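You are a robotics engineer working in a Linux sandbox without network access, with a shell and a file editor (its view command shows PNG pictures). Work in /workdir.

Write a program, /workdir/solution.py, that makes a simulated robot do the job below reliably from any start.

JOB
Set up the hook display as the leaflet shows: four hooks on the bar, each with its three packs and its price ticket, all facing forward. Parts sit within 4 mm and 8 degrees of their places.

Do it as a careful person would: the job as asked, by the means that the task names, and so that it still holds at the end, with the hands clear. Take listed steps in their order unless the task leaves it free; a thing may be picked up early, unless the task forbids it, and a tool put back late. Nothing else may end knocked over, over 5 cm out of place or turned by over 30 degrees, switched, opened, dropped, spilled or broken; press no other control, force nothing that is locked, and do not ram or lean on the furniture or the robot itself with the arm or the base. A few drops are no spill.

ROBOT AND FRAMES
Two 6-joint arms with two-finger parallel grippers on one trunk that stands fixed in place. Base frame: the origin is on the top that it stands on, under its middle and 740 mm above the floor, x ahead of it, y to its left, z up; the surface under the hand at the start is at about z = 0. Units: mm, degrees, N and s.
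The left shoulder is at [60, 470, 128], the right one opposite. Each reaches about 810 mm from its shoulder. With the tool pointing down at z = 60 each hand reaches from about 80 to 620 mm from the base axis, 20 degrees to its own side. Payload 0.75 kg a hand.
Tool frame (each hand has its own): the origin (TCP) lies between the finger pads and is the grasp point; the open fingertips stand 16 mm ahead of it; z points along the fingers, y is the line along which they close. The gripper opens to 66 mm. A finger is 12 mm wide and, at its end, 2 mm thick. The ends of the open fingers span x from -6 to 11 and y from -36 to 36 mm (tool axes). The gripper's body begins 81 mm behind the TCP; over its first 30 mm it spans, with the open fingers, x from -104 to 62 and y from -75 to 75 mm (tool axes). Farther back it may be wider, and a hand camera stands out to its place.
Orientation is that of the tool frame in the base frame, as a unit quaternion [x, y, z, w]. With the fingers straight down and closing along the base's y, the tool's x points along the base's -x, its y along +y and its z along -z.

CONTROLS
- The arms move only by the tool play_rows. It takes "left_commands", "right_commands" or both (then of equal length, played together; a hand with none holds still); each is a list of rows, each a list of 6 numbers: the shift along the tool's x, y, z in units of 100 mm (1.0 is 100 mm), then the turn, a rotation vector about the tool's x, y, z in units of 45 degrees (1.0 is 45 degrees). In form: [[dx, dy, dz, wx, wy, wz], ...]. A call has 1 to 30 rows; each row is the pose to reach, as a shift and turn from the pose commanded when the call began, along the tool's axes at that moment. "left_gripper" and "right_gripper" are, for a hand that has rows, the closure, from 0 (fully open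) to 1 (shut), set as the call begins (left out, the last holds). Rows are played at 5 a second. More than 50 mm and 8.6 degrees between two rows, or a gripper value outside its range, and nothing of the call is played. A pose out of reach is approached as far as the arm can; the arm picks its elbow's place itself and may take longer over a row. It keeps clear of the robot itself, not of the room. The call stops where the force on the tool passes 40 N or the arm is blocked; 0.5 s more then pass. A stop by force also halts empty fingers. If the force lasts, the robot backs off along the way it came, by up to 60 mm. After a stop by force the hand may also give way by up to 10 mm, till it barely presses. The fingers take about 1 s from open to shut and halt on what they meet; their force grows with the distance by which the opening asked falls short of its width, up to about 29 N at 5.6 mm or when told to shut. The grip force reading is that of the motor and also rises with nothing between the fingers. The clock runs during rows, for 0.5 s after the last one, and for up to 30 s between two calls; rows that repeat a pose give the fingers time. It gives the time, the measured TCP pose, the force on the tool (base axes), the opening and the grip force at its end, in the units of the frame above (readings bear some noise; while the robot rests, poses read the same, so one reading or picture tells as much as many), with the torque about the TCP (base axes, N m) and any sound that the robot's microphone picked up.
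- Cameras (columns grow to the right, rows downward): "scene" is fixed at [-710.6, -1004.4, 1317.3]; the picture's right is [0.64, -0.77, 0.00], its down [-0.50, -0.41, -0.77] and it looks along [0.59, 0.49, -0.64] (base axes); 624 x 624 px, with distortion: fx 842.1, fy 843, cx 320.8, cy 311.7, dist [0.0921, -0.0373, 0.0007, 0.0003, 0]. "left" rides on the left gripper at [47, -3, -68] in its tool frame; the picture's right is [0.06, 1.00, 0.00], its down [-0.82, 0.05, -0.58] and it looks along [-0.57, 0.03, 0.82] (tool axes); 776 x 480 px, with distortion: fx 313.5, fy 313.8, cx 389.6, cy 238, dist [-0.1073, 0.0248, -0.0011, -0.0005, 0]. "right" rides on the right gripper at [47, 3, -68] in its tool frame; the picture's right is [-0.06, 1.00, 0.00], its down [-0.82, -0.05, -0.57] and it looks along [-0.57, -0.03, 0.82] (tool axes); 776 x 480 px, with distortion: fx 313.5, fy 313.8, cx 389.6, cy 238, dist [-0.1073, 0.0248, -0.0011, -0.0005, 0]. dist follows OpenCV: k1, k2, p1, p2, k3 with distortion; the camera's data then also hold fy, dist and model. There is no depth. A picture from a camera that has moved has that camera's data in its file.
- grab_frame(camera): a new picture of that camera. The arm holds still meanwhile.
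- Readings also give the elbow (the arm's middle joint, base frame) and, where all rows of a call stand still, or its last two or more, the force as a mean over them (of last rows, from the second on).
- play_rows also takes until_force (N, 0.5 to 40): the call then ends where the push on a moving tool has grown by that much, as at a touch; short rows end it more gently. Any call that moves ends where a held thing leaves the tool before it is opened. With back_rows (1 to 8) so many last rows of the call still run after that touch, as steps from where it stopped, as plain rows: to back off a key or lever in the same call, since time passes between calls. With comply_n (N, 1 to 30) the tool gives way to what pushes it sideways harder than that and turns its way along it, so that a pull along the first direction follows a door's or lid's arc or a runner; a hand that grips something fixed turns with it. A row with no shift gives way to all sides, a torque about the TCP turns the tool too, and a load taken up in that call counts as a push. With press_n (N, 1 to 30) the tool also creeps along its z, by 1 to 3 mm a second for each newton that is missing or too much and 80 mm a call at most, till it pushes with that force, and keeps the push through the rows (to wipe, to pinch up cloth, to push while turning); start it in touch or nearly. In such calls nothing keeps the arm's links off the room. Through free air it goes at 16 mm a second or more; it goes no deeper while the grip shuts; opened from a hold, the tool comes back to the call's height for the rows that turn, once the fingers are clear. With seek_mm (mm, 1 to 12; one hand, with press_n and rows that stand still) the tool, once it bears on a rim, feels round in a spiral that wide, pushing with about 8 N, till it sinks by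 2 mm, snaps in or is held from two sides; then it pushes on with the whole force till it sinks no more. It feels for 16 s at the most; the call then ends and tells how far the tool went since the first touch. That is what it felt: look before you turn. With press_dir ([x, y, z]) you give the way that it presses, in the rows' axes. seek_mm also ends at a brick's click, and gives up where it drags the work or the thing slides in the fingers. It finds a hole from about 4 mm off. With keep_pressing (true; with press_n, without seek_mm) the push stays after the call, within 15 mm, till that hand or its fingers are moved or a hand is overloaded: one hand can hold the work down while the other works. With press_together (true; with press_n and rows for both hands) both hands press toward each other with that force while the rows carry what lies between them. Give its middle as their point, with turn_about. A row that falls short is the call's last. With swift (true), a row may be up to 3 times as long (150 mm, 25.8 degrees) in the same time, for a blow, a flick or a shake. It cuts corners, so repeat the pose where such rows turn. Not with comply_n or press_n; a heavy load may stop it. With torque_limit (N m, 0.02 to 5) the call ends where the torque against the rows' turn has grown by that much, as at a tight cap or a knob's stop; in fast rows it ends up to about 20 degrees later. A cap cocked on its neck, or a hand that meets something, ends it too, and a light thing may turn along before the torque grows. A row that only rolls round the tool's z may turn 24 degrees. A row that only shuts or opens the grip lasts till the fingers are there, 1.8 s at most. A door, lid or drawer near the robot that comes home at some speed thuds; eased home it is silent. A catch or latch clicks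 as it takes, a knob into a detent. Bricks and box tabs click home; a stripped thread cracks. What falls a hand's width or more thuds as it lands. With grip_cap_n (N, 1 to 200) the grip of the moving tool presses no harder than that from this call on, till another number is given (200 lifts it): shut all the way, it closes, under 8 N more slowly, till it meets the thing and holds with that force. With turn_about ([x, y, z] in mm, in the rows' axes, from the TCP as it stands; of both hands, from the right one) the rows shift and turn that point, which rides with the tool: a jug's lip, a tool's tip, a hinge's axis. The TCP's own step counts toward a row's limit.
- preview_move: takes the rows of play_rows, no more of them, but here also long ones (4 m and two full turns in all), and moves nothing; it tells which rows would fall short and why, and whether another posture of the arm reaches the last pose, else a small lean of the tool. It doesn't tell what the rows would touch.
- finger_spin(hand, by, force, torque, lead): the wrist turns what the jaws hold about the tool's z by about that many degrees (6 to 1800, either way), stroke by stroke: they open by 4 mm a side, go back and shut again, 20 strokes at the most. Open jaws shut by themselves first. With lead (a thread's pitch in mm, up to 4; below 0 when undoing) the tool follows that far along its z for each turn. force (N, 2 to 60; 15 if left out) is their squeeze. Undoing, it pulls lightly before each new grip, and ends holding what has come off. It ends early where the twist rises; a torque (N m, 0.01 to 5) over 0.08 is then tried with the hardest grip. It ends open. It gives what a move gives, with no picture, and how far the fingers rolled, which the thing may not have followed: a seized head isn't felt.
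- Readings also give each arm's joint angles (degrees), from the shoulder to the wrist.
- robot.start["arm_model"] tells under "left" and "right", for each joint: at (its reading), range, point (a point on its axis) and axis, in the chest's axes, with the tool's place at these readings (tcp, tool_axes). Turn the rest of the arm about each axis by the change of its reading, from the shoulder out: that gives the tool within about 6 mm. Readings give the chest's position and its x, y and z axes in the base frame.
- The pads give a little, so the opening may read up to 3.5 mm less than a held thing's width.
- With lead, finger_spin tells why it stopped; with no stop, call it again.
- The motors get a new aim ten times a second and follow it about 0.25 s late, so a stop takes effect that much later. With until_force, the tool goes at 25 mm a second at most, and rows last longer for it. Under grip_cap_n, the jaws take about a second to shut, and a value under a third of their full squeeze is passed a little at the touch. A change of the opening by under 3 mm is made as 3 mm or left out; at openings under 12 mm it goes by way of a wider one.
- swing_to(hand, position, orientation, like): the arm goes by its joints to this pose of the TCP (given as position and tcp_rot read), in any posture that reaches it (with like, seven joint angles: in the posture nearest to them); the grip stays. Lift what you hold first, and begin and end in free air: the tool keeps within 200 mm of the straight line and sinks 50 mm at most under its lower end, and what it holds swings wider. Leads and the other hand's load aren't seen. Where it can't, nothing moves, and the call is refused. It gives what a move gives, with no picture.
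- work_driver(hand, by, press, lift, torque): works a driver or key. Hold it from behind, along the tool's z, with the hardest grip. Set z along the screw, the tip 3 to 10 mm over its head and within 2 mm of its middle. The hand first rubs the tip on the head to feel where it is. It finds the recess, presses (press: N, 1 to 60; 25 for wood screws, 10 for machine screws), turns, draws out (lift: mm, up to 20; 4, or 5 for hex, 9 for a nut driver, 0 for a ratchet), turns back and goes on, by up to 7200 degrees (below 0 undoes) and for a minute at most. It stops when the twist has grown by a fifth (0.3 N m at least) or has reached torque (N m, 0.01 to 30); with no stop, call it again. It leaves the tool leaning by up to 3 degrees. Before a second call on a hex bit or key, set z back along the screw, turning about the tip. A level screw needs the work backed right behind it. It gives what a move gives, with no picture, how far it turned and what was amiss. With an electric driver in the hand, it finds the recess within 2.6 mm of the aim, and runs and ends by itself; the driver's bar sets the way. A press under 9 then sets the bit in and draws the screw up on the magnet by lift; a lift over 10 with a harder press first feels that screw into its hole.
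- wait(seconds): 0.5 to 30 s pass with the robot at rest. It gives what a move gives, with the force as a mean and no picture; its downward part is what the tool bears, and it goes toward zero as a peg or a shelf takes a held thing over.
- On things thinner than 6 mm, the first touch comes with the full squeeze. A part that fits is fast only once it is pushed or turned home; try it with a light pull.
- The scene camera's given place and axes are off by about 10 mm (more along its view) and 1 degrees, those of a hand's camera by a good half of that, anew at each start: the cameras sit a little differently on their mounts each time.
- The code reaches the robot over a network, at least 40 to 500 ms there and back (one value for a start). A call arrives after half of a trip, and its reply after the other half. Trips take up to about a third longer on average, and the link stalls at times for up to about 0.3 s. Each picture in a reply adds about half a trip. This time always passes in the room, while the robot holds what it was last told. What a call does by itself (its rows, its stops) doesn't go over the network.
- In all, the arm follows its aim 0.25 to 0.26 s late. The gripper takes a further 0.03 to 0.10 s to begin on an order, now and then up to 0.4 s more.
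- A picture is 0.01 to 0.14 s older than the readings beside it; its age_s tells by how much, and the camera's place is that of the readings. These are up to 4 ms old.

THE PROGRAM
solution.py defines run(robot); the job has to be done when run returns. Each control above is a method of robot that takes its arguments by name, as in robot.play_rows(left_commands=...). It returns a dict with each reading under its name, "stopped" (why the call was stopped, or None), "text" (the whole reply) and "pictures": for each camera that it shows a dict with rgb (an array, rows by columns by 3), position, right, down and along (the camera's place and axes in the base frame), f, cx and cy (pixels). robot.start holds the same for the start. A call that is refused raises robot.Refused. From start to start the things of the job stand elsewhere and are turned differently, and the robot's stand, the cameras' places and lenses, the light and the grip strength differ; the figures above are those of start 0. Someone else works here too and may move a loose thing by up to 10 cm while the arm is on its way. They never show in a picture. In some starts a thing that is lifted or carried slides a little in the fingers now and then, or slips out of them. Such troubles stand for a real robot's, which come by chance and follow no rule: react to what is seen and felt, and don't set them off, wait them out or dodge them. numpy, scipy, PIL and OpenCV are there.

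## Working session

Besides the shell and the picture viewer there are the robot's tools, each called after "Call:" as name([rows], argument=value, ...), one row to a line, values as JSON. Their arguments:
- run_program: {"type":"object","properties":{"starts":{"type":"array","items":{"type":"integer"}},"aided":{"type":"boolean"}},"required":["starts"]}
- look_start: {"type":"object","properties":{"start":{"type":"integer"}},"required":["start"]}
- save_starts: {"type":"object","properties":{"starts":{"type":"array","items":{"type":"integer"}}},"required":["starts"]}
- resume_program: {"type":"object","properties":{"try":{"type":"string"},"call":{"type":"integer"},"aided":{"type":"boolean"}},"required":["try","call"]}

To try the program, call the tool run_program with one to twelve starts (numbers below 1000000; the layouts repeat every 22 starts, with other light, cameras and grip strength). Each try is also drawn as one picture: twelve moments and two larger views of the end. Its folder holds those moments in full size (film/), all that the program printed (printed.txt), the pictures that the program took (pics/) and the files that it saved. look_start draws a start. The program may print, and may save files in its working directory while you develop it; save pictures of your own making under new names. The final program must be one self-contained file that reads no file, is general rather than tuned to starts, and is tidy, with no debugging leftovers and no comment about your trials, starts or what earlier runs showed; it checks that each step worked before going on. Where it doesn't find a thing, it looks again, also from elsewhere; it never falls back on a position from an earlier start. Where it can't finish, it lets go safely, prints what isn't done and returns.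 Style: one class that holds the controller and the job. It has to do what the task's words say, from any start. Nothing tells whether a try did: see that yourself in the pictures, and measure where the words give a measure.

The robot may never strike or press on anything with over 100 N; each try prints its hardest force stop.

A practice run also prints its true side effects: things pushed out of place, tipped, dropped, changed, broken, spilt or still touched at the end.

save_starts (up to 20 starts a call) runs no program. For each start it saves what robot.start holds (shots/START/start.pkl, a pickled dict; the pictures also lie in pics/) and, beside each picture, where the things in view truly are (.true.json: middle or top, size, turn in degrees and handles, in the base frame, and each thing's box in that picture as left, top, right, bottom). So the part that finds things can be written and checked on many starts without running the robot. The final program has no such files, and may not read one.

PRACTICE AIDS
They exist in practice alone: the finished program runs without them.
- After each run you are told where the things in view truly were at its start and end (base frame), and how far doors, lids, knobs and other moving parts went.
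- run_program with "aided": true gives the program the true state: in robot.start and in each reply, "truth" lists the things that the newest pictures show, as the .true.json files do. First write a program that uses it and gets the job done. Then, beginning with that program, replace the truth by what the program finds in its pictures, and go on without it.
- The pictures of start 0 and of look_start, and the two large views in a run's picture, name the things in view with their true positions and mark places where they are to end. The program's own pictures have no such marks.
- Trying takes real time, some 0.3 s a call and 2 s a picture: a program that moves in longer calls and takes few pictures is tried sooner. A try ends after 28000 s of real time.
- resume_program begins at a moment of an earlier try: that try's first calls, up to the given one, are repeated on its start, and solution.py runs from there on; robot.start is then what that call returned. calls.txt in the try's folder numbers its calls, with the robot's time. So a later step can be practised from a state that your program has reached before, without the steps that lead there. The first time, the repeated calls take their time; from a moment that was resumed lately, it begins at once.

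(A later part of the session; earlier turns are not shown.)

```bash
cd /workdir && sed -n 400,770p src/f_job.py
```

```text
        for takings in (goals, returns()) if givings else ():
            pairs = sorted(((giving, taking) for taking in takings for giving in givings if giving.arm is not taking.arm),
                           key=lambda pair: pair[0].cost + 1.5 * pair[1].cost)
            for pair in itertools.islice((pair for pair in pairs[:6000] if pair[0].grip.suits(pair[1].grip)), 20):
                if move := self.meeting(*pair):
                    return move
        return None

    def clear_middle(self, part):
        """A move that makes room for a part where both hands can reach it."""
        def distance(other):
            return np.linalg.norm((other.middle - self.bench.middle)[:2])

        others = [p for p in self.bench.loose() if p is not part and p.slot is None and p.moves < 4 and distance(p) < 150]
        if any(feasible(self.pickups(part))):
            return next(filter(None, (self.relay(p, self.bench.middle) for p in sorted(others, key=distance))), None)
        return None

    def unblock(self, part):
        """A move that clears away a neighbour which keeps the hand from a part."""
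        def choices(*gone):
            return len(list(itertools.islice(feasible(self.pickups(part, self.bench.obstacles(part, *gone))), 6)))

        neighbours = sorted((p for p in self.bench.loose() if p is not part and p.kind.name != 'ticket' and p.moves < 4),
                            key=lambda p: np.linalg.norm(p.middle - part.middle))[:4]
        now = choices()
        if choices(*neighbours) > now:
            for count in (1, 2, 3, 4):
                for gone in itertools.combinations(neighbours, count):
                    if choices(*gone) > now:
                        move = next(filter(None, (self.relay(p, part.middle) for p in gone)), None)
                        if move:
                            return move
        return None

    def in_the_way(self, part):
        """Whether a loose part would hinder the display, or be hard to reach once that is full."""
        bench = self.bench
        if part.kind.name == 'ticket' or part.failures > 5:
            return False
        distance = gap(part.shape, part.pose, DISPLAY, bench.display.pose, 150)
        if distance < 42:
            return True
        if not part.reachable and (distance < 150 or part.middle[0] > bench.origin[0]):
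            part.reachable = not part.grips and self.awkwardness(part, bench.fixed + bench.bounds + [bench.display]) < 3.5
            return not part.reachable and not any(slot.filled for slot in bench.steps[1])
        return False

    def due(self):
        """The empty slots of the leaflet's first unfinished step."""
        for step in self.bench.steps:
            slots = [slot for slot in step if slot.failures < 6 and self.bench.is_open(slot)]
            if slots:
                return slots
        return []

    def next_move(self, slots):
        """What hinders is cleared away first; then the parts that are due go to their slots."""
        held = [arm.load for arm in self.arms if arm.load]
        loose = [part for part in self.bench.loose() if part.moves < 7 and not held]
        hindering = sorted(filter(self.in_the_way, loose), key=lambda part: (part.failures, -part.middle[2]))
        wanted = sorted((part for part in held or loose if any(slot.kind is part.kind for slot in slots)),
                        key=lambda part: part.failures + part.moves)
        deliver = functools.partial(self.delivery, slots=slots)
        deliver_well = functools.partial(deliver, bearable=4.5)
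        pass_on = functools.partial(self.relay, makeshift=False)
        direct = (deliver_well, [wanted]), (pass_on, wanted), (self.handover, wanted), (deliver, [wanted])
        for planner, parts in (*direct, (self.relay, held)) if held else (
                (self.examine, hindering), (deliver_well, [hindering] * (len(hindering) == 1)),
                (self.relay, hindering), (self.unblock, hindering), *direct,
                (self.examine, wanted), (self.unblock, wanted),
                (self.relay, [part for part in wanted if not part.moves or part.pose[2, 2] < 0.9]),
                (self.clear_middle, wanted), (self.relay, wanted)):
            move = next(filter(None, map(planner, parts)), None)
            if move:
                return move
        return None

    # -------------------------------------------------------------------------------- handling

    def approach(self, arm, part, grip, tool):
        """The grip, the part's way up and the hand's way in, for the part as it was last seen. A grip
        that was searched for keeps the tool turned as it was, or is searched for afresh."""
        if part not in self.bench.parts:
            raise Setback(f'a {part.kind} is not where it was')
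        source = self.source(part)
        if grip.hold:
            grip = grip.hold.grip(grip.shares, (inverse(part.pose) @ tool)[:3, :3])
            for step in (1, 1, 2, 1):
                if source.rate(arm, grip) + 0.1 * grip.skew < 8:
                    grip = source.polish(arm, grip, step, self.dice)[1]
        outside = source.way_in(arm, grip)
        if outside is None:
            raise Setback(f'the hand no longer fits at a {part.kind}')
        return grip, source.way, outside

    def take(self, arm, part, grip):
        """Looks at a part from afar and from near, grips it and lifts it."""
        grip, way, outside = self.approach(arm, part, grip, part.pose @ grip.tool)
        near, giver = arm.reach(outside), self.other(arm)
        tools = [shifted(outside, Z * up - outside[:3, 2] * back) for back in (20, 50, 80, 110, 140) for up in (0, 40)]
        tools += [arm.frames(near - [0, back, 0, 0, 0, 0])[5] for back in (10, 16)]
        tools += self.outlooks(arm, part.surroundings(), tilts=(-25, 60 if giver.load else 30))
        if abs(arm.width - 66) > 3:
            self.set_fingers(arm, 66)
        _, joints = self.vantage({arm: tools}, part.surroundings(), near)
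        if joints is not None:
            self.travel(arm, joints)
            self.look(arm)
        for _ in range(3):
            grip, way, outside = self.approach(arm, part, grip, outside)
            if abs(arm.width - grip.opening) > 3:
                self.set_fingers(arm, grip.opening)
            self.travel(arm, arm.reach(outside))
            before, part.nearest = part.pose, np.inf
            view = self.look(arm)
            grip, way, outside = self.approach(arm, part, grip, outside)
            if part.seen == view.number and np.linalg.norm(difference(part.pose, before)) < 7:
                break
        else:
            if not giver.load:
                self.bench.forget(part)
            raise Setback(f'a {part.kind} does not show clearly')
        self.grasp(arm, part, grip, outside)
        if giver.load:
            self.let_go(giver, Station(part.shape, way, self.bench.obstacles() + arm.bodies()[1:]))
        else:
            self.glide(arm, [shifted(arm.tool, (at - way[-1])[:3, 3]) for at in way[-2::-1]])
        self.look(arm)

    def grasp(self, arm, part, grip, outside):
        """Goes in from a pose outside and closes the fingers on a part. Fingertips that are to be
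        near the table are set down on it."""
        tool = part.pose @ grip.tool
        above = shifted(tool, Z * max(3 - lowest(hand(tool, grip.opening)), 0))
        self.glide(arm, [outside, above] if np.linalg.norm(difference(outside, arm.tool)) > 4 else [above])
        if np.linalg.norm(self.settle(arm, above, 1.6)) < 5:
            if above[2, 3] > tool[2, 3]:
                self.glide(arm, [between(above, tool, 1.8)], 3, True)
            self.set_fingers(arm, 0, part.kind.squeeze(grip))
        if not grip.least < arm.width < grip.width + 2.5:
            self.set_fingers(arm, grip.opening)
            self.glide(arm, [outside])
            part.question()
            self.look(arm)
            raise Setback(f'the fingers missed a {part.kind}')
        arm.load, arm.grip = part, grip.closed(inverse(arm.tool) @ tool, arm.width)
        if part.slot:
            part.slot.part, part.slot = None, None

    def let_go(self, arm, station):
        """Opens the fingers and draws the hand back."""
        part, grip = arm.load, copy.copy(arm.grip)
        outside, tool = station.way_in(arm, grip), station.way[-1] @ grip.tool
        arm.load = None
        part.leave(station.slot)
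        self.set_fingers(arm, grip.opening, part.kind.squeeze(grip))
        self.glide(arm, [shifted(arm.tool, -28 * tool[:3, 2] if outside is None else (outside - tool)[:3, 3])])

    def put(self, arm, station):
        """Brings the load to a slot, a spot or the other hand, lets go of it there and looks at it."""
        part, slot, taking = arm.load, station.slot, station.taking
        self.travel(arm, arm.reach(station.way[0] @ arm.grip.tool))
        for _ in range(4):
            self.look(arm)
            station = Station(part.shape, slot.way() if slot else station.way, self.bench.obstacles(), slot)
            if station.way_in(arm, arm.grip) is None or not (slot or station.rooms[0].clear([(part.shape, station.way[0])], 10)):
                raise Setback(f'the {part.kind} cannot be put down as it is held')
            if np.linalg.norm(difference(station.way[0], part.pose, part.shape.middle)) < 6:
                break
            self.carry(arm, station.way[:1])
        if taking:
            self.take(taking.arm, part, taking.grip)
            return
        if slot:
            self.mount(arm, slot)
        else:
            self.set_down(arm, station.way[-1])
        self.let_go(arm, station)
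        self.look(arm)

    def carry(self, arm, way, within=None):
        """Moves the load through some poses of its own. Returns by how much it misses the last."""
        self.glide(arm, [at @ arm.grip.tool for at in way], 10)
        return self.align(arm, way[-1], within)

    def align(self, arm, at, within=None):
        """By how much the load misses a pose, after it was brought to within some mm of it."""
        tool, point = at @ arm.grip.tool, apply(inverse(arm.grip.tool), arm.load.kind.point)
        return difference(tool, arm.tool, point)[:3] if within is None else self.settle(arm, tool, within, point)

    def lower(self, arm, at, rise):
        """Moves the load slowly to some mm above a pose. Returns how much higher it stays."""
        self.glide(arm, [at @ pose(Z * rise) @ arm.grip.tool], 3, True)
        return -self.align(arm, at @ pose(Z * rise))[2]

    def set_down(self, arm, at):
        """Sets the load on the table."""
        self.carry(arm, [shifted(at, Z * 6)], 2.5)
        self.lower(arm, shifted(at, Z * -1.5), 0)
        arm.load.pose = pose(arm.load.pose[:3, 3] * [1, 1, 0] + at[:3, 3] * Z, at[:3, :3])

    def mount(self, arm, slot):
        """Fits the load into a slot, or else backs out along the way it came."""
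        part = arm.load
        try:
            {'hook': self.seat, 'pack': self.thread, 'ticket': self.insert}[part.kind.name](arm, slot)
        except Setback:
            if arm.load:
                way = slot.way()
                far = np.linalg.norm(np.array(way + [part.pose])[:, :3, 3] - way[-1][:3, 3], axis=1)
                self.carry(arm, way[max(np.sum(far > far[-1]) - 1, 0)::-1])
            raise

    def seat(self, arm, slot):
        """Lowers a hook into its notch on the bar."""
        way = slot.way()
        for _ in range(4):
            self.carry(arm, way[1:2], 2)
            self.look(arm)
            self.align(arm, way[1], (1, 0.8, 3))
            if self.lower(arm, way[2], 8) < 4:
                self.fine_tune(arm, slot)
                self.look(arm)
                if arm.load.pose[2, 3] < way[2][2, 3] + 2.5:
                    return
        raise Setback('a hook does not go onto the bar')

    def thread(self, arm, slot):
        """Slides a pack along the prong to its place."""
        way = slot.way()
        self.align(arm, way[0], (4, 1.5, 1.5))
        for stage in (way[1:3], way[3:4]):
            if np.linalg.norm(self.carry(arm, stage)) > 6:
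                raise Setback('a pack does not go onto the prong')
        self.look(arm)
        self.fine_tune(arm, slot)

    def fine_tune(self, arm, slot):
        """Brings a hook to the very middle of its notch, or a pack to its very place along the prong."""
        end = slot.way()[-1]
        if slot.kind is HOOKS:
            self.carry(arm, [shifted(end, Z * 3)], (3, 0.5, 3))
            self.lower(arm, end, -1.5)
        else:
            self.carry(arm, [end], (0.5, 1.8, 1.5))

    def keep_watch(self, arm):
        """Brings the other hand to where its camera has the front of this one's load in view."""
        watcher, part = self.other(arm), arm.load
        points = apply(part.pose, part.kind.skin[part.kind.normals[:, 0] < -0.9][::6] - X * 2)
        tools = [tool for _ in range(3) for tool in self.outlooks(watcher, points, 50, (20, 80), (190, 340))]
        joints = self.vantage({watcher: tools}, points)[1]
        if joints is not None:
            self.set_fingers(watcher, 66)
            self.go(watcher, joints)

    def insert(self, arm, slot):
        """Sticks a ticket into its hook. It taps about till the stem sinks in, while the other hand watches."""
        def measure():
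            self.look(arm)
            self.look(self.other(arm))

        self.keep_watch(arm)
        self.carry(arm, slot.way()[1:2])
        for tap in range(30):
            if tap % 3 == 0:
                measure()
            end = slot.way()[-1] @ pose(self.dice.normal(size=3) * (1, 1.3, 0) * min(tap / 12, 0.9))
            self.carry(arm, [end @ pose(Z * 16)], (0.8, 0.8, 2))
            if all(self.lower(arm, end, rise) < stuck for rise, stuck in ((9, 2), (5, 3), (-1, 6))):
                measure()
                if np.linalg.norm(self.align(arm, slot.way()[-1])) < 5:
                    return
            self.carry(arm, slot.way()[1:2])
        raise Setback('a ticket does not go into its hook')

    def correct(self, slot):
        """Takes hold of a part that sits too far off its place, and sets it right. Packs on the
        same prong give way to the fingers."""
        part = slot.part
        slot.adjustments += 1
        mates = [other for other in self.bench.parts if other.placed and other.kind is part.kind and slot.hook]
        station = Station(part.shape, [part.pose], self.bench.obstacles(part, *mates), slot)
        move = cheapest([Move(grip.cost + travel_length(arm.angles, arm.joints(part.pose @ grip.tool)) / 100,
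                              arm, part, grip, (station,)) for arm in self.arms for grip in part.kind.firm])
        if move:
            arm, outside = move.arm, station.way_in(move.arm, move.grip)
            self.set_fingers(arm, move.grip.opening)
            self.travel(arm, arm.reach(outside))
            part.nearest = np.inf
            self.look(arm)
            if slot.filled and slot.astray(self.bench.covered(slot)):
                self.grasp(arm, part, move.grip, outside)
                self.carry(arm, [shifted(part.pose, Z * 3)])
                self.look(arm)
                (self.insert if part.kind.name == 'ticket' else self.fine_tune)(arm, slot)
                self.let_go(arm, station)
                self.look(arm)

    # ------------------------------------------------------------------------------------ work

    def advance(self):
        """Makes one move toward the finished display. False once there is none left to make."""
        bench = self.bench
        if not any(arm.load for arm in self.arms):
            self.survey()
            for slot in bench.astray():
                self.correct(slot)
                return True
        slots = self.due()
        if not slots:
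            return False
        move = self.next_move(slots)
        if move is None:
            for slot in slots:
                slot.failures += 2
            bench.unseen[:] = 1
            return True
        station = move.stations[0]
        try:
            if not move.arm.load:
                self.take(move.arm, move.part, move.grip)
            if station.way_in(move.arm, copy.copy(move.arm.grip)) is not None:
                self.put(move.arm, station)
        except Setback:
            (station.slot if move.arm.load and station.slot else move.part).failures += 1
            move.part.snags.append(move.grip)
            raise
        return True

    def work(self):
        for _ in range(120):
            try:
                if self.knocks > 3 or not self.advance():
                    break
            except Setback as setback:
                print(f'Setback: {setback}.')

    def finish(self):
        """Puts down what is still held, gets the hands clear and tells how things stand."""
        for arm in sorted(self.arms, key=lambda arm: not arm.load) * 3:
            try:
                if arm.load and (move := self.relay(arm.load)):
                    self.put(arm, move.stations[0])
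                if arm.away:
                    self.go(arm, arm.parked)
            except Setback as setback:
                print(f'Setback: {setback}.')
        undone = [slot.name for slot in self.bench.slots if not slot.done]
        print('Not done: ' + ', '.join(undone) + '.' if undone else 'The display is set up.')

    def run(self):
        if not self.get_ready():
            print('Not done: the stand is nowhere to be seen.')
            return
        self.work()
        self.bench.doubt_all()
        self.work()
        self.finish()


def run(robot):
    Job(robot).run()
```

```bash
cd /workdir && cat src/c_vision.py
```

```text
# ------------------------------------------------------------------------------------- pictures

class View:
    """A picture without distortion, turned upright, and the pose of the camera that took it."""

    maps = {}
    numbers = itertools.count()

    def __init__(self, picture):
        height, width = picture['rgb'].shape[:2]
        self.size = np.array([int(width * 1.16), int(height * 1.1)])
        self.f = picture['f']
        self.centre = (self.size - 1) / 2
        key = (picture['f'], picture['cx'], picture['cy'])
        if key not in View.maps:
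            lens = np.array([[self.f, 0, picture['cx']], [0, picture.get('fy', self.f), picture['cy']], [0, 0, 1]])
            plain = np.array([[-self.f, 0, self.centre[0]], [0, -self.f, self.centre[1]], [0, 0, 1]])
            u, v = cv2.initUndistortRectifyMap(lens, np.array(picture.get('dist', np.zeros(5)), float),
                                               None, plain, tuple(self.size), cv2.CV_32FC1)
            View.maps[key] = u, v, (u > 2) & (u < width - 3) & (v > 2) & (v < height - 3)
        u, v, self.valid = View.maps[key]
        self.rgb = cv2.remap(np.ascontiguousarray(picture['rgb']), u, v, cv2.INTER_CUBIC,
                             borderMode=cv2.BORDER_REPLICATE)
        self.smooth = cv2.GaussianBlur(self.rgb.astype(np.float32), (0, 0), 0.8)
        self.pose = camera_pose(picture)
        self.pivot = np.zeros(3)
        self.anchor, self.spread = self.pose, None
        self.riders = []  # (shape, pose in the camera's frame) of what moves with the camera
        self.number, self.located = next(View.numbers), False
        self._ridges = {}
        hue, saturation, value = cv2.split(cv2.cvtColor(self.smooth / 255, cv2.COLOR_RGB2HSV))
        coloured = self.valid & (saturation * value > 0.075)
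        self.tint = {colour: coloured & (abs(wrap(hue - middle)) < span) & (saturation > least)
                     for colour, (middle, span, _, least) in HUES.items()}
        self.paint = {colour: tint & (saturation > HUES[colour][2]) for colour, tint in self.tint.items()}

    loosen = Body.loosen

    def gradients(self, image):
        """Twice the direction of the edge at each pixel, as cosine and sine, and its strength."""
        gx, gy = (cv2.Sobel(image, -1, *d, scale=0.125) for d in ((1, 0), (0, 1)))
        total = np.ones((1, 3), np.float32)
        c, s = cv2.transform(gx * gx - gy * gy, total), cv2.transform(2 * gx * gy, total)
        energy = cv2.magnitude(c, s) + 1e-6
        floor = (2.0 + 0.022 * cv2.transform(image, total / 3)) ** 2
        return c / energy, s / energy, energy / (energy + floor)

    def ridges(self, shrink):
        """For eight directions, a shrunk map of how near an edge of that direction is."""
        if shrink not in self._ridges:
            base = 2 if shrink > 2 else 1
            image = self.smooth if base == 1 else cv2.resize(self.smooth, None, fx=0.5, fy=0.5,
                                                             interpolation=cv2.INTER_AREA)
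            c, s, strength = self.gradients(image)
            width = shrink // base
            maps = []
            for a in np.arange(8) * np.pi / 4:
                agree = np.maximum(c * math.cos(a) + s * math.sin(a) - 0.6, 0) * 2.5
                spread = cv2.dilate(strength * agree, np.ones((width | 1,) * 2, np.uint8))
                small = cv2.resize(spread, tuple(self.size // shrink), interpolation=cv2.INTER_AREA)
                small = cv2.GaussianBlur(small, (0, 0), 0.7)
                small -= 0.7 * cv2.blur(small, (11, 11))
                maps.append(cv2.copyMakeBorder(small, 1, 1, 1, 1, cv2.BORDER_CONSTANT))
            self._ridges[shrink] = np.array(maps)
        return self._ridges[shrink]

    def ridge_score(self, pixels, normals, shrink):
        """How well pixels with these normals lie on edges."""
        maps = self.ridges(shrink)
        high, wide = maps.shape[1:]
        direction = np.rint(np.arctan2(normals[..., 1], normals[..., 0]) * (8 / np.pi)).astype(np.int32) % 8
        u = np.clip((pixels[..., 0] + 0.5) / shrink + 1, 0, wide - 1).astype(np.int32)
        v = np.clip((pixels[..., 1] + 0.5) / shrink + 1, 0, high - 1).astype(np.int32)
        return maps.ravel()[(direction * high + v) * wide + u]

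    @property
    def eye(self):
        return self.pose[:3, 3]

    def project(self, points):
        """Pixels and depths of points."""
        local = (points - self.eye) @ self.pose[:3, :3]
        depth = local[..., 2]
        return local[..., :2] / np.maximum(depth, 1)[..., None] * self.f + self.centre, depth

    def rays(self, pixels):
        flat = (np.asarray(pixels, float) - self.centre) / self.f
        return np.concatenate([flat, np.ones(flat.shape[:-1] + (1,))], -1) @ self.pose[:3, :3].T

    def on_level(self, pixels, z):
        rays = self.rays(pixels)
        return self.eye + rays * ((z - self.eye[2]) / np.minimum(rays[..., 2:], -1e-3))

    def read(self, image, pixels, outside=0):
        """The values of an image at the nearest pixels."""
        at = np.rint(np.clip(pixels, -1, self.size)).astype(int)
        inside = ((at >= 0) & (at < self.size)).all(-1)
        at = np.clip(at, 0, self.size - 1)
        return np.where(inside, image[at[..., 1], at[..., 0]], outside)

    def hidden(self, points, bodies, own=None):
        """Which points lie behind the bodies or behind what rides with the camera."""
        hidden = np.zeros(len(points), bool)
        rays = points - self.eye
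        length = np.linalg.norm(rays, axis=1)
        rays = rays / length[:, None]
        placed = [(b.shape, b.pose, -0.15 if b is own else 0.4) for b in bodies]
        placed += [(shape, self.pose @ at, 0.8) for shape, at in self.riders]
        for shape, at, margin in placed:
            to = apply(at, shape.middle) - self.eye
            ahead = np.clip(rays @ to, 0, length)
            near = ~hidden & (to @ to - 2 * ahead * (rays @ to) + ahead ** 2 < (shape.radius + 1) ** 2)
            if near.any():
                back = inverse(at)
                hidden[near] = shape.hides(apply(back, self.eye), apply(back, points[near]), margin)
        return hidden

    def edges(self, body, others=(), gap=3.0):
        """Indices of a body's edge samples in sight, about a gap of pixels apart, and which of
        them lie on its outline."""
        shape = body.shape
        eye = apply(inverse(body.pose), self.eye)
        index = np.flatnonzero(shape.real)
        to_eye = eye - shape.points[index]
        facing = np.einsum('nkj,nj->nk', shape.sides[index], to_eye) > 0
        outline = facing[:, 0] != facing[:, 1]
        keep = np.where(shape.rounded[index], outline, facing.any(1))
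        index, outline = index[keep], outline[keep]
        points = apply(body.pose, shape.points[index])
        pixels, depth = self.project(points)
        ahead = self.project(points + shape.along[index] @ body.pose[:3, :3].T * shape.spacing)[0]
        keep = ((depth > 15) & (self.read(self.valid, pixels) > 0)
                & (shape.rank[index] * gap < np.linalg.norm(ahead - pixels, axis=1)))
        index, outline, points = index[keep], outline[keep], points[keep]
        keep = ~self.hidden(points, [body] + [b for b in others if b is not body], body)
        return index[keep], outline[keep]

    def trace(self, body, index):
        """Points, pixels and outward picture normals of edge samples."""
        shape, rotation = body.shape, body.pose[:3, :3]
        points = apply(body.pose, shape.points[index])
        across = np.cross(points - self.eye, shape.along[index] @ rotation.T)
        across *= np.where((across * (shape.sides[index].sum(1) @ rotation.T)).sum(1) < 0, -1, 1)[:, None]
        return points, self.project(points)[0], unit(across @ self.pose[:3, :2])

    def rim(self, body, others=(), gap=3.0):
        """The same for the samples in sight on a body's outline."""
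        index, outline = self.edges(body, others, gap)
        return self.trace(body, index[outline])

    def search(self, pixels, normals, reach):
        """Offset along each normal to the likeliest edge within reach, and that edge's strength."""
        half = int(np.ceil(reach)) + 2
        steps = np.arange(-half, half + 1)
        line = pixels[:, None] + normals[:, None] * steps[:, None]
        along = np.c_[normals[:, 1], -normals[:, 0]][:, None] * 1.3
        strips = [cv2.remap(self.smooth, (line + k * along).astype(np.float32), None, cv2.INTER_LINEAR,
                            borderMode=cv2.BORDER_REPLICATE) for k in (-1, 0, 1)]
        mean = sum(strips) / 3
        across = np.linalg.norm(mean[:, 2:] - mean[:, :-2], axis=2) / 2
        askew = np.linalg.norm(strips[2] - strips[0], axis=2)[:, 1:-1] / 2.6
        slope = np.maximum(across - askew, 0) / (2.0 + 0.022 * mean[:, 1:-1].mean(2))
        peak = (across[:, 1:-1] >= across[:, :-2]) & (across[:, 1:-1] > across[:, 2:])
        strength = slope[:, 1:-1] ** 2 / (1 + slope[:, 1:-1] ** 2) * peak
        best = (strength * (1 + 0.1 * np.log1p(slope[:, 1:-1]))
                * np.exp(-(steps[2:-2] / reach) ** 2)).argmax(1)
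        rows = np.arange(len(pixels))
        before, top, after = (across[rows, best + k] for k in range(3))
        fine = np.clip((before - after) / np.minimum(2 * (before - 2 * top + after), -1e-6), -0.5, 0.5)
        return steps[2:-2][best] + fine, strength[rows, best]

    def agreement(self, body, others):
        """The samples in sight on a body's outline, and how surely (0 to 1) each lies on an edge."""
        points, pixels, normals = self.rim(body, others)
        if not len(pixels):
            return points, np.zeros(0)
        offset, strength = self.search(pixels, normals, 2.0)
        return points, (abs(offset) < 1.5) * np.minimum(strength / 0.5, 1)

    def support(self, body, others=()):
        """The share of a body's outline that lies on edges, and how many samples are in sight."""
        found = self.agreement(body, others)[1]
        return found.sum() / max(len(found), 1), len(found)

    def sees(self, body, points, normals, others):
        """Which points on a body's surface face the camera, which are in sight, and their pixels."""
        eye = apply(inverse(body.pose), self.eye)
        facing = (unit(eye - points) * normals).sum(1) > 0.15
        facing[facing] = ~body.shape.hides(eye, points[facing], -0.15)
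        points = apply(body.pose, points)
        pixels, depth = self.project(points)
        seen = facing & (depth > 15) & (self.read(self.valid, pixels) > 0)
        seen[seen] = ~self.hidden(points[seen], [b for b in others if b is not body])
        return facing, seen, pixels

    def rate(self, kind, poses, shrink, paint):
        """How well the edges, and a blurred mask of its colour, show a part at each of many poses."""
        shape, index = kind.shape, kind.sample
        local = (inverse(self.pose) @ poses)[:, :3].astype(np.float32)
        eyes = -np.einsum('nji,nj->ni', local[:, :, :3], local[:, :, 3])

        def facing(points, normals):
            return eyes @ normals.T.astype(np.float32) > (points * normals).sum(1)

        def placed(vectors, weight, n, m):
            return (local @ np.c_[vectors, np.full(len(vectors), weight)].T.astype(np.float32))[n, :, m]

        one, other = (facing(shape.points[index], shape.sides[index, k]) for k in (0, 1))
        n, m = np.nonzero(np.where(shape.rounded[index], one != other, one | other))
        points, along = placed(shape.points[index], 1, n, m), placed(shape.along[index], 0, n, m)
        flat = points[:, :2] / np.maximum(points[:, 2:], 1)
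        normals = (along[:, :2] - flat * along[:, 2:])[:, ::-1] * np.float32([1, -1])
        found = self.ridge_score(flat * self.f + self.centre, normals, shrink)
        score = np.bincount(n, found * np.minimum(np.hypot(*normals.T), 1), len(poses)) / len(n) * len(poses)
        if paint is not None:
            plain = np.flatnonzero(~kind.printed)[::4]
            n, m = np.nonzero(facing(kind.skin[plain], kind.normals[plain]))
            points = placed(kind.skin[plain], 1, n, m)
            found = self.read(paint, points[:, :2] / np.maximum(points[:, 2:], 1) * self.f + self.centre)
            score += 0.5 * np.bincount(n, found, len(poses)) / (np.bincount(n, None, len(poses)) + 2)
        return score

    def guesses(self, kind, pixels, rests, paint, dice, count=4000):
        """The few poses, best first, in which a part that rests in one of these ways on the table
        and covers some of these pixels matches the picture best."""
        def spun(poses, degrees):
            out = poses.copy()
            out[:, :3, :3] = Rotation.from_rotvec(degrees, degrees=True).as_matrix() @ poses[:, :3, :3]
            out[:, :3, 3] += (poses[:, :3, :3] - out[:, :3, :3]) @ kind.shape.middle
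            return out

        poses = spun(rests[dice.integers(len(rests), size=count)], np.outer(dice.uniform(0, 360, count), Z))
        marks = kind.skin[~kind.printed] if kind.colour else kind.shape.points[kind.shape.real]
        marks = np.einsum('nij,nj->ni', poses[:, :3, :3], dice.choice(marks, count)) + poses[:, :3, 3]
        poses[:, :3, 3] += self.on_level(dice.choice(pixels, count), marks[:, 2:]) - marks
        scale = np.median((poses[:, :3, 3] - self.eye) @ self.pose[:3, 2]) / self.f
        tumbling = len(rests) > 10
        ends = np.c_[[kind.shape.low, kind.shape.high], [1, 1]]
        for shrink, blur in ((8, 7), (8, 4), (4, 3), (4, 2), (2, 0)):
            order = np.argsort(-self.rate(kind, poses, shrink, paint))[:300]
            spots = (poses[order] @ ends.T).reshape(len(order), -1)
            leaders = []
            for k in range(len(order)):
                if (np.linalg.norm(spots[leaders] - spots[k], axis=1) > (blur or 5) * 1.5 * scale).all():
                    leaders.append(k)
                    if len(leaders) == 24:
                        break
            poses = poses[order[leaders]]
            if blur:
                step = 0.6 * blur * scale
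                jitter = dice.normal(size=(len(poses) * 40, 6)) * [1, 1, 0.3, 0.2, 0.2, 1.5]
                if tumbling:
                    jitter = dice.normal(size=jitter.shape) * [1, 1, 1, 3, 3, 1.5]
                tried = spun(np.repeat(poses, 40, 0), jitter[:, 3:] * step)
                tried[:, :3, 3] += jitter[:, :3] * step
                poses = np.vstack([poses, tried])
        return poses

    def silhouette(self, placed, grow=0):
        """Mask of the pixels that the given (shape, pose) pairs cover."""
        mask = np.zeros(self.size[::-1], np.uint8)
        for shape, at in placed:
            local = inverse(self.pose) @ at
            for solid in shape.solids:
                corners = apply(local, solid.corners)
                front = corners[:, 2] > 8
                if not front.any():
                    continue
                if not front.all():
                    a, b = corners[front][:, None], corners[~front][None]
                    cut = a + (b - a) * ((a[..., 2:] - 8) / (a[..., 2:] - b[..., 2:]))
                    corners = np.vstack([corners[front], cut.reshape(-1, 3)])
                pixels = corners[:, :2] / corners[:, 2:] * self.f + self.centre
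                cv2.fillConvexPoly(mask, cv2.convexHull((pixels * 8).astype(np.int32)), 1, shift=3)
        if grow:
            kernel = cv2.getStructuringElement(cv2.MORPH_ELLIPSE, (2 * abs(grow) + 1,) * 2)
            mask = cv2.dilate(mask, kernel) if grow > 0 else cv2.erode(mask, kernel)
        return mask > 0


def fit(views, bodies, others=(), reaches=(8, 5, 3, 2, 2), gap=3.0):
    """Moves the loosened views and bodies till the bodies' edges lie on those in the pictures."""
    loose = [item for item in (*views, *bodies) if item.spread is not None]
    slot = {id(item): slice(6 * k, 6 * k + 6) for k, item in enumerate(loose)}
    everything = list(bodies) + [b for b in others if b not in bodies]
    normal_matrix = np.zeros((6 * len(loose),) * 2)
    for reach in reaches:
        matches = []
        for view, body in itertools.product(views, bodies):
            if view.spread is None and body.spread is None:
                continue
            index, outline = view.edges(body, everything, gap)
            if len(index) > 3:
                _, pixels, normals = view.trace(body, index)
                offset, strength = view.search(pixels, normals, reach)
                matches.append((view, body, body.shape.points[index], normals,
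                                (pixels * normals).sum(1) + offset, strength * np.where(outline, 1, 0.7)))
        for scale in (0.6 * reach, 0.4 * reach, 0.3 * reach):
            normal_matrix = np.zeros((6 * len(loose),) * 2)
            pull = np.zeros(6 * len(loose))
            for item in loose:
                k = slot[id(item)]
                normal_matrix[k, k] = np.diag(item.spread ** -2.0)
                pull[k] = difference(item.anchor, item.pose, item.pivot) / item.spread ** 2
            for view, body, local, normals, found, strength in matches:
                points = apply(body.pose, local)
                pixels, depth = view.project(points)
                miss = found - (pixels * normals).sum(1)
                weight = strength / (1 + (miss / scale) ** 2) ** 2 / (0.6 * reach) ** 2
                lean = -((pixels - view.centre) * normals).sum(1) / view.f
                slope = np.c_[normals, lean] @ view.pose[:3, :3].T * (view.f / np.maximum(depth, 10))[:, None]
                rows = [(slot[id(item)], sign * np.c_[slope, np.radians(
                            np.cross(points - apply(item.pose, item.pivot), slope))])
                        for item, sign in ((view, -1), (body, 1)) if item.spread is not None]
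                for k, a in rows:
                    pull[k] += a.T @ (weight * miss)
                    for j, b in rows:
                        normal_matrix[k, j] += a.T @ (weight[:, None] * b)
            step = np.linalg.solve(normal_matrix, pull)
            for item in loose:
                item.pose = nudged(item.pose, step[slot[id(item)]], apply(item.pose, item.pivot))
    doubt = np.linalg.inv(normal_matrix)
    for item in loose:
        item.doubt = doubt[slot[id(item)], slot[id(item)]]


def hunt(view, item, bodies, others=(), tries=3):
    """Searches the spread of a loosened item (the view or one body) for the pose that the picture
    supports best, and leaves the item there. Returns that support."""
    everything = list(bodies) + [b for b in others if b not in bodies]
    dice = np.random.default_rng(0)
    traces = [view.trace(b, view.edges(b, everything, 4.0)[0]) for b in bodies]
    points, pixels, normals = (np.vstack([t[k] for t in traces]) for k in range(3))
    if len(points) < 10:
        return 0.0
    keep = dice.permutation(len(points))[:260]
    points, pixels, normals = points[keep], pixels[keep], normals[keep]
    start, pivot = item.pose, apply(item.pose, item.pivot)
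    sign = -0.1 if item is view else 0.1
    motion = np.array([(view.project(apply(nudged(np.eye(4), sign * e, pivot), points))[0] - pixels) * 10
                       for e in np.eye(6)])
    effect = np.einsum('kni,ni->kn', motion, normals)
    effect = effect @ effect.T / len(points)
    offset = difference(start, item.anchor, item.pivot)
    steps = np.vstack([np.zeros(6), dice.normal(size=(2500, 6)) * item.spread - offset])
    for shrink, blur in ((8, 7), (8, 4), (4, 3), (4, 2), (2, 1.2), (2, 0)):
        moved = pixels.astype(np.float32) + (steps @ motion.reshape(6, -1)).astype(np.float32).reshape(
            len(steps), -1, 2)
        score = view.ridge_score(moved, normals, shrink).mean(1)
        score -= 0.003 * (((steps + offset) / item.spread) ** 2).sum(1)
        leaders = []
        for k in np.argsort(-score)[:400]:
            gaps = steps[k] - np.array(leaders).reshape(-1, 6)
            if (np.einsum('ni,ij,nj->n', gaps, effect, gaps) > (blur or 3) ** 2).all():
                leaders.append(steps[k])
                if len(leaders) == 20:
                    break
        steps = np.array(leaders)
        if blur:
            scatter = np.linalg.inv(np.diag(3 / item.spread ** 2) + 4 * effect / blur ** 2)
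            jitter = dice.multivariate_normal(np.zeros(6), scatter, (len(steps), 70))
            steps = np.vstack([steps, (steps[:, None] + jitter).reshape(-1, 6)])
    held = [(x, x.spread) for x in (view, *bodies) if x is not item]
    for x, _ in held:
        x.spread = None
    results = []
    for step in steps[:tries]:
        item.pose = nudged(start, step, pivot)
        fit([view], bodies, others, (5, 3, 2, 2))
        found = np.array([view.support(b, everything) for b in bodies])
        total = found[:, 0] @ found[:, 1]
        stray = ((difference(item.pose, item.anchor, item.pivot) / item.spread) ** 2).sum()
        share = total / max(found[:, 1].sum(), 1)
        results.append((total / (found[:, 1].sum() + 20) - 0.003 * stray, share, item.pose, item.doubt))
    for x, spread in held:
        x.spread = spread
    _, share, item.pose, item.doubt = max(results, key=lambda r: r[0])
    return share
```

```bash
cd /workdir && cat dev/devjob.py; echo -----; cat dev/dry.py; echo ----; cat dev/ev.sh dev/lg.sh dev/par.sh; cat dev/sub.py; ls runs | tail -12; df -h /workdir | tail -1
```

```text
import sys,os; sys.path.insert(0,'/workdir/dev'); sys.path.insert(0,'/workdir')
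os.environ['OPENBLAS_NUM_THREADS']='1'
import core
from core import *
from cal import draw, grid
import pickle,time,io,traceback
cv2.setNumThreads(1)
np.set_printoptions(suppress=True,linewidth=220,precision=1)
G={}; COUNT=collections.Counter(); CAP=dict(calls=1400,real=4200); T_START=time.time()
for k in [HOOKS,*PACKS.values(),*TICKETS.values()]:
    G['k'+str(k)]=k; G['s'+str(k)]=k.shape
for n,v in list(vars(core).items()):
    if isinstance(v,Shape): G.setdefault('g'+n,v)
for n,(sh,*_) in FIXTURES.items(): G['f'+n]=sh
for n,sh in FINGERS.items(): G['F%d'%n]=sh
IDS={id(v):k for k,v in G.items()}
class P(pickle.Pickler):
    def persistent_id(s,o): return IDS.get(id(o))
class U(pickle.Unpickler):
    def persistent_load(s,k): return G[k]
def light(v):
    if v is None: return None
    v=copy.copy(v); v.rgb=v.smooth=v.paint=v.tint=v.valid=None; v._ridges={}; return v
def rest_of(part):
    for k,rest in enumerate(part.kind.rests):
        for twin in (part.pose, part.pose @ HALF_TURN)[:2 if part.kind.colour else 1]:
            if angle(rest[2, :3], twin[2, :3]) < 4.5 and abs(rest[2, 3] - twin[2, 3]) < 8: return k
Bench.rest_of=staticmethod(rest_of)
def upgrade(s):
    s.bench.middle=X*(s.bench.origin[0]-215)
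    for a in s.arms:
        a.limits=np.array([[-164,164],[-81.7,78.2],[15,155.7],[-164,164],[14,115],[-164,164.]])
        vars(a).setdefault('away',getattr(s,'busy',None) is a)
    for x in s.bench.slots: vars(x).setdefault('adjustments',0); vars(x).setdefault('sightings',collections.deque(maxlen=5))
    vars(s).setdefault('knocks',0); s.bench.bounds=Bench(s.bench.origin,s.arms,s.dice).bounds
    for p in s.bench.parts:
        for k,v in vars(Part(p.kind,p.pose)).items(): vars(p).setdefault(k,v)
class Rob:
    """counts calls"""
    def __init__(s,r): s.r=r; s.start=r.start; s.n=0; s.last=r.start; s.t=0; s.truth=r.start.get('truth')
    def __getattr__(s,k):
        if k=='Refused': return s.r.Refused
        def f(**kw):
            if s.n>CAP['calls'] or time.time()-T_START>CAP['real']: raise SystemError('dev cap')
            rep=getattr(s.r,k)(**kw); s.n+=1; s.t=rep.get('t',s.t); s.last=rep
            if rep.get('truth'): s.truth=rep['truth']
            if s.n==3: open('keys.txt','w').write(repr({k:v for k,v in rep.items() if k not in ('pictures','truth')}))
            extra=[l for l in rep.get('text','').split('\n') if any(w in l.lower() for w in ('sound','thud','click','heard','short','stop','fell')) and 'stops so far' not in l]
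            if extra or rep.get('stopped'): open('log.txt','a').write(f'[{s.n} t{s.t:.0f}] REPLY {rep.get("stopped")} {extra}\n')
            return rep
        return f
class Dev(Job):
    def __init__(s,robot):
        Job.__init__(s,Rob(robot)); s.setup()
    def setup(s):
        s.f=open('log.txt','a'); s.t0=time.time(); os.makedirs('ov',exist_ok=True); os.makedirs('st',exist_ok=True)
    def log(s,*a):
        print(f'[{s.robot.n} t{s.robot.t:.0f} r{time.time()-s.t0:.0f} c{time.process_time():.0f}]',*a,file=s.f,flush=True)
    def state(s):
        views=[a.view for a in s.arms]
        for a in s.arms: a.view=light(a.view)
        b=io.BytesIO(); P(b).dump({k:v for k,v in vars(s).items() if k not in('robot','f','t0','pending')})
        for a,v in zip(s.arms,views): a.view=v
        return b.getvalue()
    def save(s,name): open(f'st/{name}.pkl','wb').write(s.state())
    @classmethod
    def load(c,data,robot=None,n=0):
        s=c.__new__(c); vars(s).update(U(io.BytesIO(open(data,'rb').read() if isinstance(data,str) else data)).load())
        s.robot=robot
        if s.bench: upgrade(s)
        if robot is not None:
            s.robot=Rob(robot); s.robot.n=n; s.setup()
        View.numbers=itertools.count(10000+n)
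        return s
    def photograph(s,arm):
        st=s.state()
        v=Job.photograph(s,arm); pic=dict(s.robot.last['pictures'][arm.name])
        pic['rgb']=cv2.imencode('.png',np.ascontiguousarray(pic['rgb']))[1]
        pickle.dump((arm.name,pic,st,s.robot.last.get('truth')),open(f'st/look{s.robot.n:04d}.pkl','wb'))
        return v
    def look(s,arm):
        before=list(s.bench.parts); g=arm.grip.tool if arm.load else None; t=time.process_time(); op=s.other(arm).load and s.other(arm).load.pose
        v=Job.look(s,arm); B=s.bench
        msg=f'look {arm.name} {time.process_time()-t:.1f}s loc={int(v.located)} {difference(v.pose,v.anchor,v.pivot) if v.located else ""} unseen={B.unseen.sum():.0f}'
        if arm.load: msg+=f' inhand={difference(inverse(arm.grip.tool),inverse(g),g[:3,3])} w={arm.width}'
        o=s.other(arm)
        if o.load: msg+=f' watch={difference(o.load.pose,op,o.load.kind.point)} {o.load.seen==v.number}'
        for p in B.parts:
            if p not in before: msg+=f'\n     + {p.kind} {p.middle} rest={B.rest_of(p)} yaw={bearing(p.pose[:3,0]):.0f}'
        for p in before:
            if p not in B.parts: msg+=f'\n     - {p.kind} {p.middle}'
        s.log(msg)
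        bodies=B.things()[:4]+[p for p in B.parts if p is not arm.load]
        im=draw(v,bodies,gain=1.3)
        if arm.load:
            w=copy.copy(v); w.pose=arm.tool@arm.mount; w.riders=v.riders[:3]; im=draw(w,[arm.load],im=im)
        cv2.putText(im,str(s.robot.n),(8,24),0,.8,(0,255,255),2)
        cv2.imwrite(f'ov/{s.robot.n:04d}.jpg',im,[1,88])
        return v
    def settle(s,arm,tool,within,point=(0,0,0)):
        n=s.robot.n; m0=difference(tool,arm.tool,point)
        m=Job.settle(s,arm,tool,within,point)
        s.log(f'  settle({within}) {m0} -> {difference(tool,arm.tool,point)} in {s.robot.n-n}'); return m
    def carry(s,arm,way,within=None):
        m=Job.carry(s,arm,way,within)
        s.log(f'  carry to {way[-1][:3,3]} miss {m} F={np.array(s.robot.last.get(arm.name+"_contact_force",0))}'); return m
    def lower(s,arm,at,rise):
        m=Job.lower(s,arm,at,rise)
        s.log(f'  lower to {at[:3,3]} +{rise} miss {s.align(arm,at@pose(Z*rise))} F={np.array(s.robot.last.get(arm.name+"_contact_force",0))}'); return m
    def correct(s,slot):
        s.log('CORRECT',slot.name,slot.error()); p=slot.part; Job.correct(s,slot)
        s.log('  CORRECTED',slot.name,slot.filled and slot.error(),s.true_of(p))
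    def finish(s):
        Job.finish(s)
        for x in s.bench.slots: s.log('FINAL',x.name,x.filled and x.error(),x.done)
    def next_move(s,slots):
        t=time.process_time(); m=Job.next_move(s,slots)
        if m is None:
            s.log('NO MOVE for',[x.name for x in slots],'missing',list(map(str,s.bench.missing()))); COUNT['nomove']+=1
            if COUNT['nomove']>1: raise SystemError('dev cap')
        else:
            st=m.stations[0]
            s.log(f'MOVE {m.arm.name} {m.part.kind} {m.part.middle} -> {st.slot.name if st.slot else st.way[-1][:3,3]}{" HANDOVER" if st.taking else ""} cost {m.cost:.1f} approach {m.grip.tool[:3,2].round(1)} closing {m.grip.tool[:3,1].round(1)} plan {time.process_time()-t:.1f}s')
        return m
    def take(s,arm,part,grip):
        Job.take(s,arm,part,grip); s.log('  took',part.kind,'w',arm.width); s.save(f'{s.robot.n:04d}')
    def put(s,arm,station):
        p=arm.load; Job.put(s,arm,station)
        if station.taking: return
        s.log('  PUT',p.kind,p.middle,'err',difference(p.pose,p.slot.nominal if p.slot else station.way[-1],p.shape.middle),'seen',p.seen==arm.view.number,s.true_of(p))
    def true_of(s,p):
        T=s.robot.last.get('truth')
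        if not T: return ''
        t=min(T,key=lambda t:np.linalg.norm(t['centre']-p.middle)); return f"| true {t['name']} {t['centre']} yaw {t['yaw']} tilt {t.get('tilt')}"
    def advance(s):
        s.save(f'{s.robot.n:04d}')
        try: return Job.advance(s)
        except Setback as e:
            s.log('SETBACK',e); COUNT[str(e)]+=1
            if COUNT[str(e)]>4 or sum(COUNT.values())>12: raise SystemError('dev cap')
            raise
    def get_ready(s):
        ok=Job.get_ready(s); s.log('ready',ok,s.bench and s.bench.origin,[difference(a.mount,a.stated_mount) for a in s.arms]); return ok
-----
# dry.py layout [-v]: planner dry run on a surveyed state (no pictures, perfect motion)
from devjob import *
import replay,glob
class Dry(Dev):
    def log(s,*a):
        s.lines.append(f'[c{time.process_time():.0f}] '+' '.join(map(str,a)))
        if '-v' in sys.argv: print(s.lines[-1],flush=True)
    def save(s,n): pass
    def survey(s): pass
    def play(s,arm,poses,**o): return {}
    def follow(s,arm,path,touching=False):
        arm.read=arm.frames(path[-1])[5]; s.rows+=len(path)+5
        if arm.load: arm.load.pose=arm.tool@inverse(arm.grip.tool)
    def set_fingers(s,arm,w,squeeze=200): arm.width=w or s.cur.least+1; s.rows+=8
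    def look(s,arm):
        for p in s.bench.parts: p.seen=arm.view.number
        s.nl+=1
        return arm.view
    def take(s,arm,part,grip): s.cur=grip; Job.take(s,arm,part,grip)
    def next_move(s,slots):
        open(f'tmp/dry_last{s.L}.pkl','wb').write(s.state())
        m=Dev.next_move(s,slots)
        if m is None: raise SystemExit
        s.nm+=1; s.worst=max(s.worst,m.cost)
        if s.nm>48: raise SystemExit
        return m
    def grasp(s,arm,part,grip,outside): s.cur=grip; Job.grasp(s,arm,part,grip,outside)
    put=Job.put; settle=Job.settle; carry=Job.carry; lower=Job.lower
def state(L):
    f=glob.glob(f'runs/01[34]_start{L+22}/st/surveyed.pkl')
    if f: return f[0]
    f=f'tmp/L{L}.pkl'
    if not os.path.exists(f):
        j=replay.replay(f'011_start{L}'); del j.photograph; open(f,'wb').write(j.state())
    return f
def dry(L):
    s=Dry.load(state(L)); s.robot=replay.Fake(); s.rows=s.nl=s.nm=s.worst=0; s.lines=[]; s.L=L
    s.bench.steps=display_slots(s.bench.origin); s.bench.slots=sum(s.bench.steps,[])
    try: s.work()
    except SystemExit: pass
    open(f'tmp/dry{L}.txt','w').write('\n'.join(s.lines))
    print(L,'moves',s.nm,'rows',s.rows,'looks',s.nl,'cpu %.0f'%time.process_time(),'undone',[x.name for x in s.bench.slots if not x.filled][:3],'parts',len(s.bench.parts))
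if __name__=='__main__': dry(int(sys.argv[1]))
----
#!/bin/bash
# ev.sh run [from] [to] : events
grep -E "MOVE|SETBACK|REPLY|CORRECT|Error|ready" /workdir/runs/$1/log.txt | grep -v "None ..stops so far[^]]*N.]" | awk -v a=${2:-0} -v b=${3:-99999} '{n=substr($1,2)+0} n>=a&&n<=b' | sed -E 's/ r[0-9]+ c[0-9]+//; s/ +/ /g; s/\[ /[/g; s/\(the readings.*//; s/; the commanded.*//; s/approach/a/; s/closing/c/; s/([0-9]{2})\.[0-9]?/\1/g' | cut -c1-${W:-150}
#!/bin/bash
# lg.sh run from to : full log
awk -v a=$2 -v b=$3 '/^\[/{n=substr($1,2)+0} n>=a&&n<=b' /workdir/runs/$1/log.txt | grep -v "None ..stops so far[^]]*N.]" | sed -E 's/ t[0-9]+ r[0-9]+ c[0-9]+//; s/ +/ /g; s/\[ /[/g; s/ \]/]/g; s/ unseen=0//' | cut -c1-${W:-170}
#!/bin/bash
# par.sh script args... : runs script once per arg, two at a time
s=$1; shift; printf '%s\n' "$@" | xargs -P2 -I{} sh -c "python $s {} > /workdir/tmp/par_\$(echo {} | tr ' /' '__').txt 2>&1"; for a in "$@"; do cat "/workdir/tmp/par_$(echo $a | tr ' /' '__').txt"; done
def sub(f,a,b):
    f='/workdir/src/'+f if '/' not in f else f
    s=open(f).read(); assert s.count(a)==1,(f,a,s.count(a)); open(f,'w').write(s.replace(a,b))

def block(f,start,end,new):
    f='/workdir/src/'+f if '/' not in f else f
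    s=open(f).read(); assert s.count(start)==1,(start,s.count(start)); i=s.index(start); j=s.index(end,i+1) if end else len(s)
    open(f,'w').write(s[:i]+new+s[j:])
024_start11
024_start3
024_start7
025_start0
026_start1
026_start11
026_start15
026_start16
026_start19
026_start3
026_start4
026_start7
/dev/vda        252G  9.2G   72G  12% /
```

```bash
cd /workdir && cat dev/see.py dev/m.py; W=170 dev/ev.sh 026_start11 700 2000; ls runs/026_start11 runs/026_start11/film; cat runs/026_start11/printed.txt | tail -40
```

```text
# see.py run x y z [n]: crops of the nearest looks at a point
from devjob import *
from replay import *
run=sys.argv[1]; p=np.array(sys.argv[2:5],float); n=int(sys.argv[5]) if len(sys.argv)>5 else 6
lo,hi=(map(int,sys.argv[6:8]) if len(sys.argv)>7 else (0,9999))
out=[]
for f in looks(run):
    if not lo<=int(f[-8:-4])<=hi: continue
    name,pic,st,tr=getlook(f); s=Dev.load(st)
    if s.bench is None: continue
    arm=s.arms[name=='right']; s.robot=Fake(); s.robot.pic=pic; v=Job.photograph(s,arm); v.pose=arm.tool@arm.mount
    if Bench.coverage(v,p[None],[])[0]>0:
        d=np.linalg.norm(p-v.eye); c=v.project(p)[0]; w=int(110*v.f/d)
        im=cv2.getRectSubPix(np.clip(255*(v.rgb[:,:,::-1]/255.)**(1/1.5),0,255).astype(np.uint8),(2*w,int(1.5*w)),tuple(map(float,c)))
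        im=cv2.resize(im,(520,390),interpolation=cv2.INTER_CUBIC); cv2.putText(im,f[-8:-4],(5,20),0,.7,(0,255,255),2); out.append((d,im))
cv2.imwrite('tmp/m.jpg',grid([i for d,i in sorted(out,key=lambda o:o[0])[:n]],3))
# m.py run scale cols n n n : montage of overlays
import sys,cv2,numpy as np,glob
run,sc,cols=sys.argv[1],float(sys.argv[2]),int(sys.argv[3]); fs=sorted(glob.glob(f'/workdir/runs/{run}/ov/*.jpg'))
ims=[cv2.resize(cv2.imread(min(fs,key=lambda f:abs(int(f[-8:-4])-int(n)))),None,fx=sc,fy=sc,interpolation=cv2.INTER_AREA) for n in sys.argv[4:]]
while len(ims)%cols: ims.append(ims[0]*0)
cv2.imwrite('/workdir/tmp/m.png',np.vstack([np.hstack(ims[i:i+cols]) for i in range(0,len(ims),cols)]))
[728 t1507] CORRECT yellow pack 3 [-2. 0.6 -2.8 0.4 -0.1 0.3]
[740 t1530] CORRECTED yellow pack 3 [-0.6 1.8 -2.7 0.5 -0.1 -0.1] | true display hook [384, -149, 196] yaw -90 tilt 2
[740 t1530] MOVE right red ticket [472 -432 26] -> red ticket cost 0.7 a [0. 0.5 -0.9] c [1. 0. 0.] plan 0.3s
[749 t1544] SETBACK a red ticket does not show clearly
[753 t1551] MOVE right red ticket [472 -432 26] -> red ticket cost 0.7 a [0. 0.5 -0.9] c [1. 0. 0.] plan 0.3s
[764 t1570] REPLY stopped in row 8 (right hand): the held thing left the tool
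[766 t1574] SETBACK a red ticket slipped out of the right hand
[803 t1663] MOVE right green ticket [415 -432 26] -> [228 25 205] HANDOVER cost 2.1 a [0. 0.8 -0.6] c [1. 0. 0.] plan 2.9s
[829 t1720] MOVE left green ticket [229 26 215 ] -> green ticket cost 0.0 a [0. -0.3 -0.9] c [1. 0. 0.] plan 0.0s
[847 t1754] MOVE right blue ticket [415 -336 26] -> blue ticket cost 1.8 a [0. 0.8 -0.6] c [-1. -0. -0.] plan 0.3s
[873 t1799] NO MOVE for ['red ticket'] missing ['red ticket']
[974 t2055] NO MOVE for ['red ticket'] missing ['red ticket']
runs/026_start11:
calls.txt
film
film.png
keys.txt
log.txt
ov
pics
printed.txt
solution.py
st

runs/026_start11/film:
00_0s.png
01_69s.png
02_131s.png
03_245s.png
04_354s.png
05_490s.png
06_681s.png
07_937s.png
08_1221s.png
09_1505s.png
10_1763s.png
11_2056s.png
crash dev cap
```

```bash
cd /workdir && W=200 dev/lg.sh 026_start11 740 770; python dev/see.py 026_start11 463 -520 23 6 764 1000
```

```text
[740] look right 0.4s loc=1 [-0.4 0.1 -0. 0. -0. 0.] unseen=28
[740] CORRECTED yellow pack 3 [-0.6 1.8 -2.7 0.5 -0.1 -0.1] | true display hook [384.0, -149.0, 196.0] yaw -90.0 tilt 2
[740] MOVE right red ticket [472.9 -432.1 26.8] -> red ticket cost 0.7 approach [0. 0.5 -0.9] closing [1. 0. 0.] plan 0.3s
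[742] look right 0.4s loc=1 [0.3 -1. 0.6 -0.1 -0. 0.] unseen=28
[745] look right 0.3s loc=1 [-0.2 0.7 -0.5 0.1 -0. -0.] unseen=28
[747] look right 0.4s loc=1 [-0. 0.1 0.1 0. 0. 0.] unseen=28
[749] look right 0.4s loc=1 [0.1 -0.1 0.1 -0. 0. 0.] unseen=28
[749] SETBACK a red ticket does not show clearly
[749] Setback: a red ticket does not show clearly.
[751] look right 0.4s loc=1 [-0.1 0. 0.9 0. 0.1 0.] unseen=50
 + red ticket [472.3 -432.3 26.9] rest=None yaw=0
[753] look right 0.3s loc=1 [0.2 0.2 0.2 0. -0. 0.1] unseen=28
[753] MOVE right red ticket [472.6 -432.5 26.8] -> red ticket cost 0.7 approach [0. 0.5 -0.9] closing [1. 0. 0.] plan 0.3s
[756] look right 0.4s loc=1 [0.2 -1. 0.5 -0.1 -0. 0.] unseen=28
[759] look right 0.4s loc=1 [0. 1. -0.3 0.1 -0. -0.1] unseen=28
[760] settle(1.6) [-0.8 -0.4 -0.8 0. 0.1 0.1] -> [-0.8 -0.4 -0.8 0. 0.1 0.1] in 0
[763] look right 0.3s loc=1 [-0.2 -0.1 -0.1 0. 0. 0.] unseen=28 inhand=[0. -0.1 0. 0.1 0. 0.] w=1.9
[763] took red ticket w 1.9
[764 t1570] REPLY stopped in row 8 (right hand): the held thing left the tool; the commanded pose is now the measured one ['heard: thud', 'stopped in row 8 (right hand): the held thing left the tool; 
[766] SETBACK a red ticket slipped out of the right hand
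[766] Setback: a red ticket slipped out of the right hand.
[768] look right 0.8s loc=1 [0. 0.1 0.2 -0.1 0. 0.] unseen=45
[770] look right 0.8s loc=1 [-1.3 -1.4 0.1 0.2 -0.2 0.2] unseen=27
```

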